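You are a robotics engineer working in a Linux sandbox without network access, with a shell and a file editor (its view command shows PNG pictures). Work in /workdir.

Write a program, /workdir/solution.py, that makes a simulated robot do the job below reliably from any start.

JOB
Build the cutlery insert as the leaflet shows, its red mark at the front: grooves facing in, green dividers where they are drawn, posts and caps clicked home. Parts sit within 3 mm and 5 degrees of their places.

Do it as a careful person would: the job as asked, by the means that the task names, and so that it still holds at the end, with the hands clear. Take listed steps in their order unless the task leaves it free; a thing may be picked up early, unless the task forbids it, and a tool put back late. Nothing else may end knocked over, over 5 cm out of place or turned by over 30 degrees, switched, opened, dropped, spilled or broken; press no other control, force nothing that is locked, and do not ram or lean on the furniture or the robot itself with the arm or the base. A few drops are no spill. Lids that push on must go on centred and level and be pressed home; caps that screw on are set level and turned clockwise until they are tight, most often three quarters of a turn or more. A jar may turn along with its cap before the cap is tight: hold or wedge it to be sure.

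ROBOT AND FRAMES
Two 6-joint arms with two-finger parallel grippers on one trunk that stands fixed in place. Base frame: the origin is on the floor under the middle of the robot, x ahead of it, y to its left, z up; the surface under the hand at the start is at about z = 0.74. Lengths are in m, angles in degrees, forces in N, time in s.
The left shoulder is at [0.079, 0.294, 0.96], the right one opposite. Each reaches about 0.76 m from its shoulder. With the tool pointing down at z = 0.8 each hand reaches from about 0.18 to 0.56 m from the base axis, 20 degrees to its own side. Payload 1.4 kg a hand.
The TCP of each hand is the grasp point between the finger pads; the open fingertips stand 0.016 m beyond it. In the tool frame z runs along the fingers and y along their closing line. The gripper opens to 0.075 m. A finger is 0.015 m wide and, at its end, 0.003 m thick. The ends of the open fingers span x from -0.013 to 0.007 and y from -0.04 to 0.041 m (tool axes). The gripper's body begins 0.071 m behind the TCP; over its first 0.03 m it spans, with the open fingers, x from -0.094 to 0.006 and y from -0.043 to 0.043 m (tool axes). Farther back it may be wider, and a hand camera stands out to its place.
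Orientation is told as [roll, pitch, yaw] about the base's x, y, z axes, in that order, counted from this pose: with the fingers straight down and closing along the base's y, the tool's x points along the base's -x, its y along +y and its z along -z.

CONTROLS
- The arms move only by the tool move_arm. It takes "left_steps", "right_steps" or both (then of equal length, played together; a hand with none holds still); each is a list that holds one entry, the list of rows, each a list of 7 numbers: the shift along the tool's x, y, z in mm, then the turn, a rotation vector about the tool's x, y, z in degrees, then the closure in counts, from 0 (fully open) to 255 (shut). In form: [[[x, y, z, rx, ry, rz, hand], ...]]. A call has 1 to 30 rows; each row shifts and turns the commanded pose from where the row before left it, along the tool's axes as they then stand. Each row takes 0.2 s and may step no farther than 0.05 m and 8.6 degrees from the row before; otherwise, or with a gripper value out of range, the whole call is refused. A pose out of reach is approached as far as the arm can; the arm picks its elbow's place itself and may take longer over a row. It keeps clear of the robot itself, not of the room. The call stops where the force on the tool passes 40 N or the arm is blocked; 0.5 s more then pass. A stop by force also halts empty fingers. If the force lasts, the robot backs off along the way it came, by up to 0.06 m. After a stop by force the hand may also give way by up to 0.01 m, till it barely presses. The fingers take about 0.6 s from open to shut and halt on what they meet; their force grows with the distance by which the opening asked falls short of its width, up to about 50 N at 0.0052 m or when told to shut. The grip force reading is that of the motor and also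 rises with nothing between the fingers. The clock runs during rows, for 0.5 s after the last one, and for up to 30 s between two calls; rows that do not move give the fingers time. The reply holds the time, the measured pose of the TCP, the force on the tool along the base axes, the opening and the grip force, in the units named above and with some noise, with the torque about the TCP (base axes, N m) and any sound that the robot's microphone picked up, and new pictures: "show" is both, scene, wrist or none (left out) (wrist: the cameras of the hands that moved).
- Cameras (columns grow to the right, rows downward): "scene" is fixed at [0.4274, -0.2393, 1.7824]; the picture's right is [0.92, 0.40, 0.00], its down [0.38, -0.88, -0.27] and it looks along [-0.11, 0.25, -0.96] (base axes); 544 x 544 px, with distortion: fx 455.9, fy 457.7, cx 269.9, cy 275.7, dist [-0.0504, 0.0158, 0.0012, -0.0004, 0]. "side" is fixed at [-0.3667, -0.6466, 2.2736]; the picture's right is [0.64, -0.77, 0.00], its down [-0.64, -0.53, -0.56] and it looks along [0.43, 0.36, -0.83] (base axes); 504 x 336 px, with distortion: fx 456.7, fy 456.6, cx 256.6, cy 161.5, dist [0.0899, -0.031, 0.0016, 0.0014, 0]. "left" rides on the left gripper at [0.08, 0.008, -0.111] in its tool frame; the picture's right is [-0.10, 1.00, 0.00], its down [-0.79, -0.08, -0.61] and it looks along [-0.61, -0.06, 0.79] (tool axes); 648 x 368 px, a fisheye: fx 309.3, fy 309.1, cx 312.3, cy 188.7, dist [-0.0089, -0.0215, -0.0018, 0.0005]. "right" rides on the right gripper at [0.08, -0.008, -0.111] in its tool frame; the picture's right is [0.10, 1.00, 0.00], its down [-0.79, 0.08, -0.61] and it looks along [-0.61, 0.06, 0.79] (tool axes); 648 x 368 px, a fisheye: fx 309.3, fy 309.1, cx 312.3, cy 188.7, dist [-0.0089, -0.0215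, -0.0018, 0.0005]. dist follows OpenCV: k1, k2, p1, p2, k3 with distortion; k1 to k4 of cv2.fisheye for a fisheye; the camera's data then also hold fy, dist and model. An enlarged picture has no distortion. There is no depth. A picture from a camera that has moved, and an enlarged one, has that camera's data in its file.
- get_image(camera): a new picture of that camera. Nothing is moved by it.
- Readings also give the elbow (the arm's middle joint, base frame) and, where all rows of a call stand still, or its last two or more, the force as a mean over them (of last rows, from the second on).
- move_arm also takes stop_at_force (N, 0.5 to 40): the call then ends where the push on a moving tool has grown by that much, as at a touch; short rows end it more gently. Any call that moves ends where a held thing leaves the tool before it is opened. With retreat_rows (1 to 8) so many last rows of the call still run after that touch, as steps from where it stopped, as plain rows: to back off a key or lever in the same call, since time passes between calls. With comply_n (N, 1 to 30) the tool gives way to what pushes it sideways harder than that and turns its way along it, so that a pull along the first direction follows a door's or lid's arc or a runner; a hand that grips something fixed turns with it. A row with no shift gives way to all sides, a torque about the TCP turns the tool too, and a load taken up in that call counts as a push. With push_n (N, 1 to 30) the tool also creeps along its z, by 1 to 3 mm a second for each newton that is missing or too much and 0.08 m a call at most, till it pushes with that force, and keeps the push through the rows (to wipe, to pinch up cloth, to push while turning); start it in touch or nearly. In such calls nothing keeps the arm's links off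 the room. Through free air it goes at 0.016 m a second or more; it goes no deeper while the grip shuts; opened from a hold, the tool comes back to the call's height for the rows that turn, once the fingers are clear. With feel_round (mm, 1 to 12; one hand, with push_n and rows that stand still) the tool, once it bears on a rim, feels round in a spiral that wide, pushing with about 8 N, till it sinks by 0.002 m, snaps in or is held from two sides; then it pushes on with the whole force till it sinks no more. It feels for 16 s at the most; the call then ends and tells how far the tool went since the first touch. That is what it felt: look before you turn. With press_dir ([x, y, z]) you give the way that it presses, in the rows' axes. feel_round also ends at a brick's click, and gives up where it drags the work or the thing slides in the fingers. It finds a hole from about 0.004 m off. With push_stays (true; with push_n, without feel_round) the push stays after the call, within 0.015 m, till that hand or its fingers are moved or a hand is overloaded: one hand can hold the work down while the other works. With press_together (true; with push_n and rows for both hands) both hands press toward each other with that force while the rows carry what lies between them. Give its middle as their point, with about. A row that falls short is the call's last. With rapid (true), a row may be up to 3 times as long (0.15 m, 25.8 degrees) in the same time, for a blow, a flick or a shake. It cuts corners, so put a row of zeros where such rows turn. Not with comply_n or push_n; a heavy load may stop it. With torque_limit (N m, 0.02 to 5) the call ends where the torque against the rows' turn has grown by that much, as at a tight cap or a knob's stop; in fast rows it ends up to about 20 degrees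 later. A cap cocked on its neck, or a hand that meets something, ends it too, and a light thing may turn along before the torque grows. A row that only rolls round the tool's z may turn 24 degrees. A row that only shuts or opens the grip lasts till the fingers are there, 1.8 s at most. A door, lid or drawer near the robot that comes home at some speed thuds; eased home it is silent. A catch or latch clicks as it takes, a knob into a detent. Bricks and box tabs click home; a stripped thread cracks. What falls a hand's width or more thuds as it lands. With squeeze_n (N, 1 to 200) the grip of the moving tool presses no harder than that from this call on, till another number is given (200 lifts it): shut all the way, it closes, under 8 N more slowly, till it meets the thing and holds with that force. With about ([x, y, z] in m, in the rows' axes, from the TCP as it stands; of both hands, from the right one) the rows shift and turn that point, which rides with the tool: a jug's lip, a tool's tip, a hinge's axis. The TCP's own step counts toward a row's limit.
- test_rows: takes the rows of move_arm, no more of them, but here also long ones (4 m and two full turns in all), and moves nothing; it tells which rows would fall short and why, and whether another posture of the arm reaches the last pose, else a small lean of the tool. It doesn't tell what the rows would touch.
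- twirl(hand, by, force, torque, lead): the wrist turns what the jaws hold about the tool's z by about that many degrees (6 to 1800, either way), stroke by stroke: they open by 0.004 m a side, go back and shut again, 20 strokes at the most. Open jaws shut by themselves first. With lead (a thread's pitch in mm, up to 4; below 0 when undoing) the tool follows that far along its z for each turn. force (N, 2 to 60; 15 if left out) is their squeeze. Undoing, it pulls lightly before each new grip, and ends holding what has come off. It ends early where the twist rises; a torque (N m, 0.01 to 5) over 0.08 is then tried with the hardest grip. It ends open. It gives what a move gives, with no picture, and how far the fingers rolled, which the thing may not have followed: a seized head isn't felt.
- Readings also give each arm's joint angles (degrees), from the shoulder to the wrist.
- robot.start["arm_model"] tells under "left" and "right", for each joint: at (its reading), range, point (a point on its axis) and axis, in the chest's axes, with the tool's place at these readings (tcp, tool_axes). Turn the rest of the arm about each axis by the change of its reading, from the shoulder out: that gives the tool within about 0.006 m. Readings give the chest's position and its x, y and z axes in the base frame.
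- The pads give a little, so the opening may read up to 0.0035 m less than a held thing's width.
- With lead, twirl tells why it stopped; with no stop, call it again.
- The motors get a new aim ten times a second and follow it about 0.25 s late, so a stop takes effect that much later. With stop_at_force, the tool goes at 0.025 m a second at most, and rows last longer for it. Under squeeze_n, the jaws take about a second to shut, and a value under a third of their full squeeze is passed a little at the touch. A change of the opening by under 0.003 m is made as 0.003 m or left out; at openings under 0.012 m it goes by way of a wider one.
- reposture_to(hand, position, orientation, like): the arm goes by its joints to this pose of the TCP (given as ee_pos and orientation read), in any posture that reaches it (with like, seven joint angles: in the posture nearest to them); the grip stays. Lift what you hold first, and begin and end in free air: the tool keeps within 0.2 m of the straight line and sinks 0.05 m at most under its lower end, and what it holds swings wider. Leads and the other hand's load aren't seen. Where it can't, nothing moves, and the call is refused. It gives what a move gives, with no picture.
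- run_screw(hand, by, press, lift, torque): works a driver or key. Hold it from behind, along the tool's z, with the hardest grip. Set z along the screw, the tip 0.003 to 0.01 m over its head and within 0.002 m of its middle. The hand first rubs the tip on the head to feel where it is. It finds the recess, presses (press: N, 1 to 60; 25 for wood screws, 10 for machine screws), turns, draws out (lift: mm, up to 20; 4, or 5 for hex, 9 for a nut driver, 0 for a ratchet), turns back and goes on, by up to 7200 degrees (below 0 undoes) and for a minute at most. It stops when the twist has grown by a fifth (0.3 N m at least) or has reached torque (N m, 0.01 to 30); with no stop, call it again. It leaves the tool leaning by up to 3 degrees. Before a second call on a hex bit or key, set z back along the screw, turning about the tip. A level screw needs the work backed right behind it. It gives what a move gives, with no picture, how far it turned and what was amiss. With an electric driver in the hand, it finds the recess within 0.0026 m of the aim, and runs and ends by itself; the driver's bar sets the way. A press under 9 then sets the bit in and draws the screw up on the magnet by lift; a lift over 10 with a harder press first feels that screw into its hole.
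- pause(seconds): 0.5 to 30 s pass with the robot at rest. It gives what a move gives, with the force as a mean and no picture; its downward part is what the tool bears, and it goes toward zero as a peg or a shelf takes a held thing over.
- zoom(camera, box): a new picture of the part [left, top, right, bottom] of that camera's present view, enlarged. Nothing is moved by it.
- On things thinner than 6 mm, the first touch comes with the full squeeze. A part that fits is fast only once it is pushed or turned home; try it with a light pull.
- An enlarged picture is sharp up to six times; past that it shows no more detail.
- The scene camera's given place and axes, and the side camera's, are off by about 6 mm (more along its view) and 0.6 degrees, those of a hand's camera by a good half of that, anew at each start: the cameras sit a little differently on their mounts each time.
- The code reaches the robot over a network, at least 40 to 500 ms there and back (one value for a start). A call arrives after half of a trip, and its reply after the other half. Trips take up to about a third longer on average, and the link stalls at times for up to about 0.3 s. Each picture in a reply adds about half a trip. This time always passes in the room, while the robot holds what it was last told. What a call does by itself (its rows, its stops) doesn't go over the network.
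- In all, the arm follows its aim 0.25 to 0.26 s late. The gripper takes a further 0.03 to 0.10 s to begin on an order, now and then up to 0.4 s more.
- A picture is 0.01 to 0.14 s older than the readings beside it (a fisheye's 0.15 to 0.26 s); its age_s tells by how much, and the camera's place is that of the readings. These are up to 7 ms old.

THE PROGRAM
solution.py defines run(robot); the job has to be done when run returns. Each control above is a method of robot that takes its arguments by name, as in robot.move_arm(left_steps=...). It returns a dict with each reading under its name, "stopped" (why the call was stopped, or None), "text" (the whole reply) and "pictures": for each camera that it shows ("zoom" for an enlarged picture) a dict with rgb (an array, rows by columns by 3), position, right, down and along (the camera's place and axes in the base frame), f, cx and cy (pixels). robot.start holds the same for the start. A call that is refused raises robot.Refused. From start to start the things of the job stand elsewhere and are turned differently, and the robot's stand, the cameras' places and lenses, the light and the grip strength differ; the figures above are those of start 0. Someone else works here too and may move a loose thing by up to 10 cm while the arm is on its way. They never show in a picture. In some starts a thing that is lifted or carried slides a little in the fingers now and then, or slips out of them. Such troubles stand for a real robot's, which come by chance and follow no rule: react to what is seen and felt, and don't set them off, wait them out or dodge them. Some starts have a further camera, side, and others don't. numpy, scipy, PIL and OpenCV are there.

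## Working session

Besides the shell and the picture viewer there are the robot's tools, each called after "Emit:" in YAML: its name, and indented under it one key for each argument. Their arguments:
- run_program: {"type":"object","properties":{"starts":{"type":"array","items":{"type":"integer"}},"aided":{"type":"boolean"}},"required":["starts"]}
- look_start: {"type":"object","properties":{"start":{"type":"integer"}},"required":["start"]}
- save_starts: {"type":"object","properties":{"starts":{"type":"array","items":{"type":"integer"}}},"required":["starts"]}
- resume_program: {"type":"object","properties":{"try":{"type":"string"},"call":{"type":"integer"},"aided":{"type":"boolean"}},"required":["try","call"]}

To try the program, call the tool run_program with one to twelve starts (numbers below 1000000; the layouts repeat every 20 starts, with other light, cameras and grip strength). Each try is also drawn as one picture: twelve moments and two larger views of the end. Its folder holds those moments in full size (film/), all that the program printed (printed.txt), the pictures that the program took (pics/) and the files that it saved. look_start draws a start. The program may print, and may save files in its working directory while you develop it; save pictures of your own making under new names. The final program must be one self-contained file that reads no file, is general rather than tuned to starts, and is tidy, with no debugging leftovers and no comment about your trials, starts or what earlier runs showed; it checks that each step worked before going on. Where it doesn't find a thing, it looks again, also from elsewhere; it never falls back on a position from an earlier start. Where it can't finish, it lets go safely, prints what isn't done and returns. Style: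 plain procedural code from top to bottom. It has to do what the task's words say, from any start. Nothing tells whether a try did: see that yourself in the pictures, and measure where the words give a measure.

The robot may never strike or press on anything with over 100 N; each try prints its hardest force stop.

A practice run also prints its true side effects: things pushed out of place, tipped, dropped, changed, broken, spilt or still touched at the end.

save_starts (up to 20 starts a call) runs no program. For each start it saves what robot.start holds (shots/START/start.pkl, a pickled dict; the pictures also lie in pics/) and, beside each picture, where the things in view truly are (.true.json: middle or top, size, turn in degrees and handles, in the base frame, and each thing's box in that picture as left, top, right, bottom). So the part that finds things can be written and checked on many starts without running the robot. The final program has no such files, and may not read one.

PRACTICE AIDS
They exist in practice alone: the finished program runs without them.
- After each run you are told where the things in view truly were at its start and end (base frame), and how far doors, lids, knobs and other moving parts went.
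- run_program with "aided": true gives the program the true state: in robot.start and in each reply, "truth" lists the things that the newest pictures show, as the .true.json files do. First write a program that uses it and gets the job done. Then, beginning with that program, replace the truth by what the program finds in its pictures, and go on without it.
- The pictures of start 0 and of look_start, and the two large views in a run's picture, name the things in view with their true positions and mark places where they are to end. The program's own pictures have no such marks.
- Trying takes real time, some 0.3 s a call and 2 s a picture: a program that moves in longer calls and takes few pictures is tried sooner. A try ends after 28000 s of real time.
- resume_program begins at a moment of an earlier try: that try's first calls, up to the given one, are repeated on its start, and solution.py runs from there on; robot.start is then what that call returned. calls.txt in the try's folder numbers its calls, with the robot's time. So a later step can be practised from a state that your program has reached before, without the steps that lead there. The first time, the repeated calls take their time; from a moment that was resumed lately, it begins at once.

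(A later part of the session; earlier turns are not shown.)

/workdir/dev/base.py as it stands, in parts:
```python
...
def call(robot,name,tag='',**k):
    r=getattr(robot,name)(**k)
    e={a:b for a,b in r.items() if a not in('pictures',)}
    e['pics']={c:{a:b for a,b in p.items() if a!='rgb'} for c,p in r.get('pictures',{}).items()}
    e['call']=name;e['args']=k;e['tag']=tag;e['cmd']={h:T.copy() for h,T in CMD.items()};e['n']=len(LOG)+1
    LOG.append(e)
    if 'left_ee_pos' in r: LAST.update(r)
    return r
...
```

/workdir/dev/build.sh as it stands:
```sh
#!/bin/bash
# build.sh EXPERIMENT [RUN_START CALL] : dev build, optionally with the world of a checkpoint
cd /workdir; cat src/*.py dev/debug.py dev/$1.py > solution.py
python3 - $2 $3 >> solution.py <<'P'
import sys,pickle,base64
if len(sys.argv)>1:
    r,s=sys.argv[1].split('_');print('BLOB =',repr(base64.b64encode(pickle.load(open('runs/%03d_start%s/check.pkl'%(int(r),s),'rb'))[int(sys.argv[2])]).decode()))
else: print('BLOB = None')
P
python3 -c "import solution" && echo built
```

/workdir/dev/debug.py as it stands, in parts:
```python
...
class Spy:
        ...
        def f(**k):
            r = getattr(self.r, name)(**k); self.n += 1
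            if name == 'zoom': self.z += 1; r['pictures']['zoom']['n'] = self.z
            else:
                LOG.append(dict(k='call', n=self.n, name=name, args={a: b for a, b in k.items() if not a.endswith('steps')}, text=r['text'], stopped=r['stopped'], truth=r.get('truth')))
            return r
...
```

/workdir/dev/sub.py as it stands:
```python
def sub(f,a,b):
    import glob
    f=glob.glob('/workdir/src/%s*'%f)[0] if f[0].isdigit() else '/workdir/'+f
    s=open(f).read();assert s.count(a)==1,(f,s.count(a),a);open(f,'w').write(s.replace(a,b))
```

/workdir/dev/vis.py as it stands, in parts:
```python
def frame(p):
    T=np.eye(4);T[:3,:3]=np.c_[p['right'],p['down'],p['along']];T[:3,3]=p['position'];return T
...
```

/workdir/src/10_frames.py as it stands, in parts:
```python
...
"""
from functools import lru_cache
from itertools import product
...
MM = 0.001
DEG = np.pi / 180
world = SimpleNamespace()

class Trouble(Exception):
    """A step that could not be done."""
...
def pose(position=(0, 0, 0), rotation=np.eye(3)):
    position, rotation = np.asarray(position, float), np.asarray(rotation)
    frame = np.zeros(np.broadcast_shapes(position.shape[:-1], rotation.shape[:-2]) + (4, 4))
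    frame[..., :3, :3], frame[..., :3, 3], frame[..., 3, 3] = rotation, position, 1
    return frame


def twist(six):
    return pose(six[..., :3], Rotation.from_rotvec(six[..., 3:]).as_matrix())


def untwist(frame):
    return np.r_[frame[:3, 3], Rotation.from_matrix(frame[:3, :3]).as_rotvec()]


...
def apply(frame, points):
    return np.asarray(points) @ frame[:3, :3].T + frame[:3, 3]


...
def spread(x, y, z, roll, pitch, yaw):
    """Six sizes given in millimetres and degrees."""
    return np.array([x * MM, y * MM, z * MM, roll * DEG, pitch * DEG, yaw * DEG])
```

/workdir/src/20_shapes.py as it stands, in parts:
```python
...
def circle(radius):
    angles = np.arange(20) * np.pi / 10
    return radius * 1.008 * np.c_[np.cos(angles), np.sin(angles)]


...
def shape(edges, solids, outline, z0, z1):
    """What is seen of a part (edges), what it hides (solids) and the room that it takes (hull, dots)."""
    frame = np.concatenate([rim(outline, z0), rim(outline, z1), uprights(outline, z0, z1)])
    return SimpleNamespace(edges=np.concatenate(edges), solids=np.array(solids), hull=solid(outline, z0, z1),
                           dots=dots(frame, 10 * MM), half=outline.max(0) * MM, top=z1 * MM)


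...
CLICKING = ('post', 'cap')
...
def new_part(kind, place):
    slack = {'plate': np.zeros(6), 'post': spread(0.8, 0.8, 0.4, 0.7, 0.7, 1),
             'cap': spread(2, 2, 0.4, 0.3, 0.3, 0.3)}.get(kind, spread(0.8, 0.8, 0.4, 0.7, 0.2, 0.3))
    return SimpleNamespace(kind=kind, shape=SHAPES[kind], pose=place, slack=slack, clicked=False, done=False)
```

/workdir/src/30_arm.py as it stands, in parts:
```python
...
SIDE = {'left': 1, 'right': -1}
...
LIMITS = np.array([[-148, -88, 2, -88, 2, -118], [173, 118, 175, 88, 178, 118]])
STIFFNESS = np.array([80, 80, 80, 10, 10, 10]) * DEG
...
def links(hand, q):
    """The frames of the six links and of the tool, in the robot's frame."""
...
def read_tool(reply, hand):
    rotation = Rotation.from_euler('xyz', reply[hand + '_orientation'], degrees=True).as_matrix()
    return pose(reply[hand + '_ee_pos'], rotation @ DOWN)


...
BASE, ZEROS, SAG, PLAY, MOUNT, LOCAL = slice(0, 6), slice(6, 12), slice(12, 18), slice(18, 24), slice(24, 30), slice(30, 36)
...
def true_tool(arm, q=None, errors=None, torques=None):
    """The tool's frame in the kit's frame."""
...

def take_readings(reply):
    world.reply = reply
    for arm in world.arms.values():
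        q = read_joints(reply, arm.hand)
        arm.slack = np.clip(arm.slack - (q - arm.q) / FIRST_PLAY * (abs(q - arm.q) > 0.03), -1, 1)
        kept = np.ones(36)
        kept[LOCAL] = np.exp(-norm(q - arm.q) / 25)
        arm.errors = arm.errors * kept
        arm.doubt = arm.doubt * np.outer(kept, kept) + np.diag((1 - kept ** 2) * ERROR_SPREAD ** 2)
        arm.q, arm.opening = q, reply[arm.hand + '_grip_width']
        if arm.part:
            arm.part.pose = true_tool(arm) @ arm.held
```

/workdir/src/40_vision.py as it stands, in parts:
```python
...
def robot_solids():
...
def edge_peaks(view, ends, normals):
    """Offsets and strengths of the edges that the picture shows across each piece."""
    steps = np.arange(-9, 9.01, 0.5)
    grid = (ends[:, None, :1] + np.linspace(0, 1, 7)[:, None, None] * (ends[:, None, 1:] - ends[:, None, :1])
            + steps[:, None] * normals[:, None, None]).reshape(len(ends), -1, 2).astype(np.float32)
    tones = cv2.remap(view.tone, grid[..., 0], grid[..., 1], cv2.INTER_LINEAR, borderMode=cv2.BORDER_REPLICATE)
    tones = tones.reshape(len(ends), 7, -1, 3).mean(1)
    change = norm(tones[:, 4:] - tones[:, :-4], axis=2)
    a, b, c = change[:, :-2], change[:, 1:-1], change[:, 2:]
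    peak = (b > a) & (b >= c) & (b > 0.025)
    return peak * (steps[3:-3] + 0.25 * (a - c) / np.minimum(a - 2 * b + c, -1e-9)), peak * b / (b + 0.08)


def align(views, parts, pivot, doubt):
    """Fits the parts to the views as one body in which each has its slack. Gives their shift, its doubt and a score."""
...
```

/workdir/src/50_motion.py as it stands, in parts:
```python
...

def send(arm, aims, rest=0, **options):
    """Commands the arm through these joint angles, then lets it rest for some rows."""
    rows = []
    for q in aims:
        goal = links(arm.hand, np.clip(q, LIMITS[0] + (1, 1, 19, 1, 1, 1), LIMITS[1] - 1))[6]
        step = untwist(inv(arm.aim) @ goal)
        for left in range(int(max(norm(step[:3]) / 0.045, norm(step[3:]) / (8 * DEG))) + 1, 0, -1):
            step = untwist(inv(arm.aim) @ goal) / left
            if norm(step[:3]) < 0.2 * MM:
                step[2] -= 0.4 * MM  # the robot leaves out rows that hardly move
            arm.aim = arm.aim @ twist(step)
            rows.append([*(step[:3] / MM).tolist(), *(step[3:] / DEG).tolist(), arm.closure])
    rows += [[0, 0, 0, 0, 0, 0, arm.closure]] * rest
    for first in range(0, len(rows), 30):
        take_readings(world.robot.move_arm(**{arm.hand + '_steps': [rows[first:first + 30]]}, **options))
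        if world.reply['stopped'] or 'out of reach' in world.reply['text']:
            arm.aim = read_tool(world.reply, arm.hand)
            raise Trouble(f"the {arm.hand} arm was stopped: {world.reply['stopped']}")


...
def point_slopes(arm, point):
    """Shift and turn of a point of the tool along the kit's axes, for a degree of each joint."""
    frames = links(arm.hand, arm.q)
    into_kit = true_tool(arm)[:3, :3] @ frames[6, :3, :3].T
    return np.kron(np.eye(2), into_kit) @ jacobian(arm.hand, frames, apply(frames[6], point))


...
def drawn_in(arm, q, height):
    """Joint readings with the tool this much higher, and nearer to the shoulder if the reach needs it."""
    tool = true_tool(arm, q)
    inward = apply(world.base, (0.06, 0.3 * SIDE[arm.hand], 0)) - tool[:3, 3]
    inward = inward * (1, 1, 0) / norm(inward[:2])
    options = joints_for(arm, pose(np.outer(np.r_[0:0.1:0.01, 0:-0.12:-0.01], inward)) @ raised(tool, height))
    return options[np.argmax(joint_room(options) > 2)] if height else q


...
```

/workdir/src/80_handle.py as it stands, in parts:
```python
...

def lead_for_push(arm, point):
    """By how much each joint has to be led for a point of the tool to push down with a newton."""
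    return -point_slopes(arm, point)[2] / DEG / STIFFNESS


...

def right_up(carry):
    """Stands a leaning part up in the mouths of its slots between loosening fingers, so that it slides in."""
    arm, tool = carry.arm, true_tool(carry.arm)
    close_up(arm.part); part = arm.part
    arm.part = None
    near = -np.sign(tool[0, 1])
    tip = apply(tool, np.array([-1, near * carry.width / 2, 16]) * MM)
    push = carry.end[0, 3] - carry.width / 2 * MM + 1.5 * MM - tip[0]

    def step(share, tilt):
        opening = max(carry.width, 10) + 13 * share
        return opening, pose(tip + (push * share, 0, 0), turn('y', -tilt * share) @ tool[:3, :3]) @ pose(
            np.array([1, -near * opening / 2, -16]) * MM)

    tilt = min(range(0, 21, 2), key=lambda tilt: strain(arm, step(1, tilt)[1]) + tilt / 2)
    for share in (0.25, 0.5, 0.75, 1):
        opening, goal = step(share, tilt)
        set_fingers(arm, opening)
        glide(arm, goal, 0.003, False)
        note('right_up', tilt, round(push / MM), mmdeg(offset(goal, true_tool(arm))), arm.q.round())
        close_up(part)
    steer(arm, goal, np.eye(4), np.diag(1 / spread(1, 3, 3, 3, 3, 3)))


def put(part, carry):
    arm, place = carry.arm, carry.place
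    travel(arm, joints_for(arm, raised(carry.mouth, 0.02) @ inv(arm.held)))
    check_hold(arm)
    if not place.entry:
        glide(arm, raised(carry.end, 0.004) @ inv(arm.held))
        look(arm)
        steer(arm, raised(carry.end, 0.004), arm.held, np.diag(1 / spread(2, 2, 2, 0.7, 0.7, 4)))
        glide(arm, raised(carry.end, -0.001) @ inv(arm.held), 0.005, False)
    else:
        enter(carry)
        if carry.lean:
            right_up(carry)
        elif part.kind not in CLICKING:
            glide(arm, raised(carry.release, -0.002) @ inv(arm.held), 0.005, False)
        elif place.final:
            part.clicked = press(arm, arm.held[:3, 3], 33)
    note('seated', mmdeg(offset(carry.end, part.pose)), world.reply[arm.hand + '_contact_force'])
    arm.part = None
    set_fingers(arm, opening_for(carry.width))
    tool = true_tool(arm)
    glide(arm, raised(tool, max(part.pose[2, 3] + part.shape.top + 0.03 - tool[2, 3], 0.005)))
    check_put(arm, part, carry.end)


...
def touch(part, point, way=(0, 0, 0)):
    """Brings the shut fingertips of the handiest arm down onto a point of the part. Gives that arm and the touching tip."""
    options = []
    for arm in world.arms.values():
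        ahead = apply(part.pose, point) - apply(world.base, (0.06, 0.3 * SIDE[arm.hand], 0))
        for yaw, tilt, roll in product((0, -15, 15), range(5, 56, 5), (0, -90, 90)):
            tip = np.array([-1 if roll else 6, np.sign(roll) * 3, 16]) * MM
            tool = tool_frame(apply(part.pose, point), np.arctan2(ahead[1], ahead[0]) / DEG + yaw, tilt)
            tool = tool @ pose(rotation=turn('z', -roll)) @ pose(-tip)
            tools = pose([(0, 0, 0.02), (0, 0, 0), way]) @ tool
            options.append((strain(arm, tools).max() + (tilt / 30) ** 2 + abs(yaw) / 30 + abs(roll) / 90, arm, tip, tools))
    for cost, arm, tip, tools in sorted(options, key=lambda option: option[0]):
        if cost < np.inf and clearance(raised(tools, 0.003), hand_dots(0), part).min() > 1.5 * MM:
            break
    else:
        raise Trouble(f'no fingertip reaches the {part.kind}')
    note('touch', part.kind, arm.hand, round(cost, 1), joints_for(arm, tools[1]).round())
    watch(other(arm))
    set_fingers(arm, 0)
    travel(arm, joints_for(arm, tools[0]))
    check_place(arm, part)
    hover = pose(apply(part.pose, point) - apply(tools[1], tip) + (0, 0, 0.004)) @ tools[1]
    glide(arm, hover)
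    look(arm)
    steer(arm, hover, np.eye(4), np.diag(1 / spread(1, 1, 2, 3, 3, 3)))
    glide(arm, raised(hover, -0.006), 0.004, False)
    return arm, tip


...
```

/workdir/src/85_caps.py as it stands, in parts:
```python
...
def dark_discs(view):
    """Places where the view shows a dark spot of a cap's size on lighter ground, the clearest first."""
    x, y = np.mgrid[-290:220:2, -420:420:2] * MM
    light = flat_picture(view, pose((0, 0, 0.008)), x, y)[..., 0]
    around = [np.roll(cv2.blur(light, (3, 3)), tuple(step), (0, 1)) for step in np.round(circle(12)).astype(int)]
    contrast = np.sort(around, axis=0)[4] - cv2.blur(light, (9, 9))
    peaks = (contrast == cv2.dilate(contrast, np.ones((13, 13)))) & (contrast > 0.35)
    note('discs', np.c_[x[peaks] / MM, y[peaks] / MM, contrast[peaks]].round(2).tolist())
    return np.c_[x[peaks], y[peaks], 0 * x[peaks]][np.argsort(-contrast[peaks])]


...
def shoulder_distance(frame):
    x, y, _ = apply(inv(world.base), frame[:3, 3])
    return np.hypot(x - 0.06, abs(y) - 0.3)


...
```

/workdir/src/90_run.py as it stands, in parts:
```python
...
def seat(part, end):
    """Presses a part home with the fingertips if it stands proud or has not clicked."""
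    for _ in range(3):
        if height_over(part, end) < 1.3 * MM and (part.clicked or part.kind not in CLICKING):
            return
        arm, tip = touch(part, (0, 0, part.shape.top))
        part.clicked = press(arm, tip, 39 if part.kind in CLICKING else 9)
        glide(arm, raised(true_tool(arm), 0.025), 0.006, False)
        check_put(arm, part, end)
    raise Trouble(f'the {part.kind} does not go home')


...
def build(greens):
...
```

```bash
cd /workdir
python3 - <<'E'
import sys;sys.path.insert(0,'dev')
from sub import sub
sub('50','''def send(arm, aims, rest=0, **options):
    """Commands the arm through these joint angles, then lets it rest for some rows."""
    rows = []
    for q in aims:
        goal = links(arm.hand, np.clip(q, LIMITS[0] + (1, 1, 19, 1, 1, 1), LIMITS[1] - 1))[6]
        step = untwist(inv(arm.aim) @ goal)
        for left in range(int(max(norm(step[:3]) / 0.045, norm(step[3:]) / (8 * DEG))) + 1, 0, -1):
''','''def rows_needed(step):
    return int(max(norm(step[:3]) / 0.048, norm(step[3:]) / (8.3 * DEG))) + 1


def send(arm, aims, rest=0):
    """Commands the arm through these joint angles, then lets it rest for some rows."""
    rows = []
    for q in aims:
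        goal = links(arm.hand, np.clip(q, LIMITS[0] + (1, 1, 19, 1, 1, 1), LIMITS[1] - 1))[6]
        for left in range(rows_needed(untwist(inv(arm.aim) @ goal)), 0, -1):
''')
sub('50','''        take_readings(world.robot.move_arm(**{arm.hand + '_steps': [rows[first:first + 30]]}, **options))
        if world.reply['stopped'] or 'out of reach' in world.reply['text']:
            arm.aim = read_tool(world.reply, arm.hand)
            raise Trouble(f"the {arm.hand} arm was stopped: {world.reply['stopped']}")
''','''        reply = world.robot.move_arm(**{arm.hand + '_steps': [rows[first:first + 30]]})
        take_readings(reply)
        if reply['stopped'] or 'out of reach' in reply['text']:
            rest_here(arm)
            raise Trouble(f"the {arm.hand} arm was stopped: {reply['stopped'] or 'out of reach'}")


def rest_here(arm):
    """Makes the pose that the arm has got to its command."""
    reply, hand = world.reply, arm.hand
    arm.aim = read_tool(reply, hand)
    with suppress(world.robot.Refused):
        take_readings(world.robot.reposture_to(hand=hand, position=list(reply[hand + '_ee_pos']), like=list(
            reply[hand + '_joint angles']), orientation=list(reply[hand + '_orientation'])))
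''')
sub('10',"from functools","from contextlib import suppress\nfrom functools")
sub('10',"world = SimpleNamespace()","world = SimpleNamespace(snaps=0)")
sub('30',"    world.reply = reply\n","    world.reply = reply\n    world.snaps += any(sound in reply['text'] for sound in ('snap', 'click'))\n")
sub('30','''def take_readings(''','''def shoulder(arm):
    return apply(twist(arm.errors[BASE]) @ world.base, (0.06, 0.3 * SIDE[arm.hand], 0.96))


def take_readings(''')
sub('50',"    inward = apply(world.base, (0.06, 0.3 * SIDE[arm.hand], 0)) - tool[:3, 3]\n","    inward = shoulder(arm) - tool[:3, 3]\n")
sub('80',"apply(part.pose, point) - apply(world.base, (0.06, 0.3 * SIDE[arm.hand], 0))","apply(part.pose, point) - shoulder(arm)")
sub('85','''    x, y, _ = apply(inv(world.base), frame[:3, 3])
    return np.hypot(x - 0.06, abs(y) - 0.3)
''','''    return min(norm((frame[:3, 3] - shoulder(arm))[:2]) for arm in world.arms.values())
''')
s=open('src/80_handle.py').read()
a=s.index('def lead_for_push');b=s.index('def right_up')
s=s[:a]+'''def lead_for_push(arm, point, slant=0):
    """By how much each joint has to be led for a point of the tool to push down with a newton, and a little ahead."""
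    force = np.r_[slant * true_tool(arm)[:2, 2], -1]
    return force @ point_slopes(arm, point)[:3] / DEG / STIFFNESS


def press(arm, point, forces):
    """Gives short pushes with a point of the tool, each harder than the last. Tells whether something snapped home."""
    start, lead, snaps = arm.q, lead_for_push(arm, point, 0.3), world.snaps
    for force in forces:
        rows = rows_needed(untwist(inv(links(arm.hand, start)[6]) @ links(arm.hand, start + lead * force)[6]) * 1.05)
        ramp = [start + lead * f for f in np.linspace(0, force, max(rows, 4) + 1)]
        with suppress(Trouble):  # a far push may count as a blocked arm, which ends it as well
            send(arm, ramp[1:] + ramp[::-1])
        note('pressed', force, rows, world.snaps > snaps, world.reply[arm.hand + '_contact_force'], (arm.q - start).round(1))
        if world.snaps > snaps:
            break
    return world.snaps > snaps


'''+s[b:]
open('src/80_handle.py','w').write(s)
sub('80',"press(arm, arm.held[:3, 3], 33)","press(arm, arm.held[:3, 3], (20, 26, 32))")
sub('90',"press(arm, tip, 39 if part.kind in CLICKING else 9)","press(arm, tip, (24, 31, 37) if part.kind in CLICKING else (7,))")
sub('85',", borderMode=cv2.BORDER_REPLICATE)",")")
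sub('85','''    around = [np.roll(cv2.blur(light, (3, 3)), tuple(step), (0, 1)) for step in np.round(circle(12)).astype(int)]
    contrast = np.sort(around, axis=0)[4] - cv2.blur(light, (9, 9))
''','''    outer, inner = ([np.roll(light, tuple(step), (0, 1)) for step in np.round(circle(r)).astype(int)] for r in (9.5, 5.5))
    contrast = cv2.blur(np.sort(np.subtract(outer, inner), axis=0)[3], (3, 3))
''')
E
cat > dev/off.py <<'E'
"""offline views from saved zooms"""
from plan import *
import json
np.set_printoptions(precision=2,suppress=True,linewidth=170)
def note(*a): print(*a)
def mmdeg(six): return np.r_[six[:3] / MM, six[3:] / DEG]
def load(run):
    r,s=run.split('_');d='/workdir/runs/%03d_start%s'%(int(r),s)
    return pickle.load(open(d+'/log.pkl','rb')),sorted(glob.glob(d+'/pics/*zoom.png'),key=lambda f:int(f.split('/')[-1].split('_')[0])),pickle.load(open(d+'/check.pkl','rb'))
def view_of(Z,n,frame):
    p=json.load(open(Z[n-1][:-3]+'json'));p['rgb']=cv2.imread(Z[n-1])[...,::-1];p['n']=n
    light = np.log(p['rgb'].astype(np.float32) + 14)
    red, green, blue = np.moveaxis(light, 2, 0)
    tone = np.dstack([light.mean(2), 1.2 * (red - blue), 1.5 * (green - (red + blue) / 2)])
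    return SimpleNamespace(picture=p, frame=frame, tone=cv2.GaussianBlur(tone, (0, 0), 0.7), maps={},size=np.array(tone.shape[1::-1]), robot=robot_solids())
def at(C,n): vars(world).update(pickle.loads(C[n]))
import plan;plan.note=note;plan.mmdeg=mmdeg
E
cat > dev/t1.py <<'E'
from off import *
for run in ('13_1','13_8'):
    L,Z,C=load(run);at(C,19);world.parts=[p for p in world.parts if p.kind!='cap']
    v=view_of(Z,2,world.scene)
    for a in dark_discs(v):
        c=new_part('cap',pose(a));sh,_,sc=align([v],[c],c.pose,np.diag(spread(2,2,.3,.1,.1,.1)**2));print(a/MM,(sh@c.pose)[:3,3]/MM,round(sc,2))
E
python3 dev/t1.py
```

```text
discs [[158.0, -36.0, 0.48], [168.0, -128.0, 0.52], [170.0, 36.0, 0.46], [176.0, 128.0, 0.4]]
[ 168. -128.    0.] [ 168.04 -129.75    0.01] 0.82
[158. -36.   0.] [156.96 -35.92  -0.  ] 0.82
[170.  36.   0.] [169.84  35.94  -0.  ] 0.83
[176. 128.   0.] [175.77 126.78   0.  ] 0.85
discs [[20.0, -192.0, 0.48], [66.0, -194.0, 0.44], [156.0, 50.0, 0.5], [168.0, -36.0, 0.46], [168.0, 104.0, 0.47], [172.0, -136.0, 0.46]]
[156.  50.   0.] [157.25  50.22   0.  ] 0.78
[  20. -192.    0.] [  24.21 -194.28    0.03] 0.47
[168. 104.   0.] [169.22 104.03  -0.  ] 0.76
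[168. -36.   0.] [169.25 -35.65   0.  ] 0.81
[ 172. -136.    0.] [ 173.25 -134.48    0.01] 0.79
[  66. -194.    0.] [  68.22 -193.66    0.02] 0.49
```

```bash
cd /workdir; ls; ls src dev runs; wc -l src/*.py dev/*.py
```

```text
dev
pics
runs
shots
solution.py
src
start0
v
dev:
base.py
blk.py
build.sh
debug.py
e2.py
e3.py
e4.py
e5.py
e6.py
e7.py
geo.py
k0.py
kin.py
kinlib.py
lf.py
lf2.py
m1.py
m10.py
m11.py
m12.py
m2.py
m3.py
m4.py
m5.py
m6.py
m7.py
m8.py
m9.py
mos.py
off.py
plan.py
plot.py
r1.py
show.py
sub.py
t1.py
util.py
vis.py
x1.py
x2.py
x3.py
x4.py
x5.py

runs:
002_start8
003_start0
003_start1
003_start10
003_start17
003_start4
003_start5
004_start19
005_start1
005_start2
006_start3
007_start1
008_start1
009_start1
009_start14
010_start14
011_start1
012_start0
013_start1
013_start8
014_start1
015_start1
016_start1

src:
10_frames.py
20_shapes.py
30_arm.py
40_vision.py
50_motion.py
60_look.py
70_plan.py
80_handle.py
85_caps.py
90_run.py
    71 src/10_frames.py
   153 src/20_shapes.py
   166 src/30_arm.py
   188 src/40_vision.py
   154 src/50_motion.py
   112 src/60_look.py
    96 src/70_plan.py
   241 src/80_handle.py
    77 src/85_caps.py
    47 src/90_run.py
   106 dev/base.py
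    11 dev/blk.py
    41 dev/debug.py
    11 dev/e2.py
    26 dev/e3.py
    21 dev/e4.py
    11 dev/e5.py
    18 dev/e6.py
    12 dev/e7.py
    55 dev/geo.py
    18 dev/k0.py
    48 dev/kin.py
    40 dev/kinlib.py
    20 dev/lf.py
    11 dev/lf2.py
    17 dev/m1.py
    14 dev/m10.py
    22 dev/m11.py
    12 dev/m12.py
    13 dev/m2.py
    36 dev/m3.py
    19 dev/m4.py
    11 dev/m5.py
    31 dev/m6.py
    28 dev/m7.py
    17 dev/m8.py
    13 dev/m9.py
    13 dev/mos.py
    17 dev/off.py
    39 dev/plan.py
    15 dev/plot.py
    27 dev/r1.py
    29 dev/show.py
     4 dev/sub.py
     6 dev/t1.py
    12 dev/util.py
    99 dev/vis.py
    27 dev/x1.py
    26 dev/x2.py
    24 dev/x3.py
    19 dev/x4.py
    13 dev/x5.py
  2357 total
```

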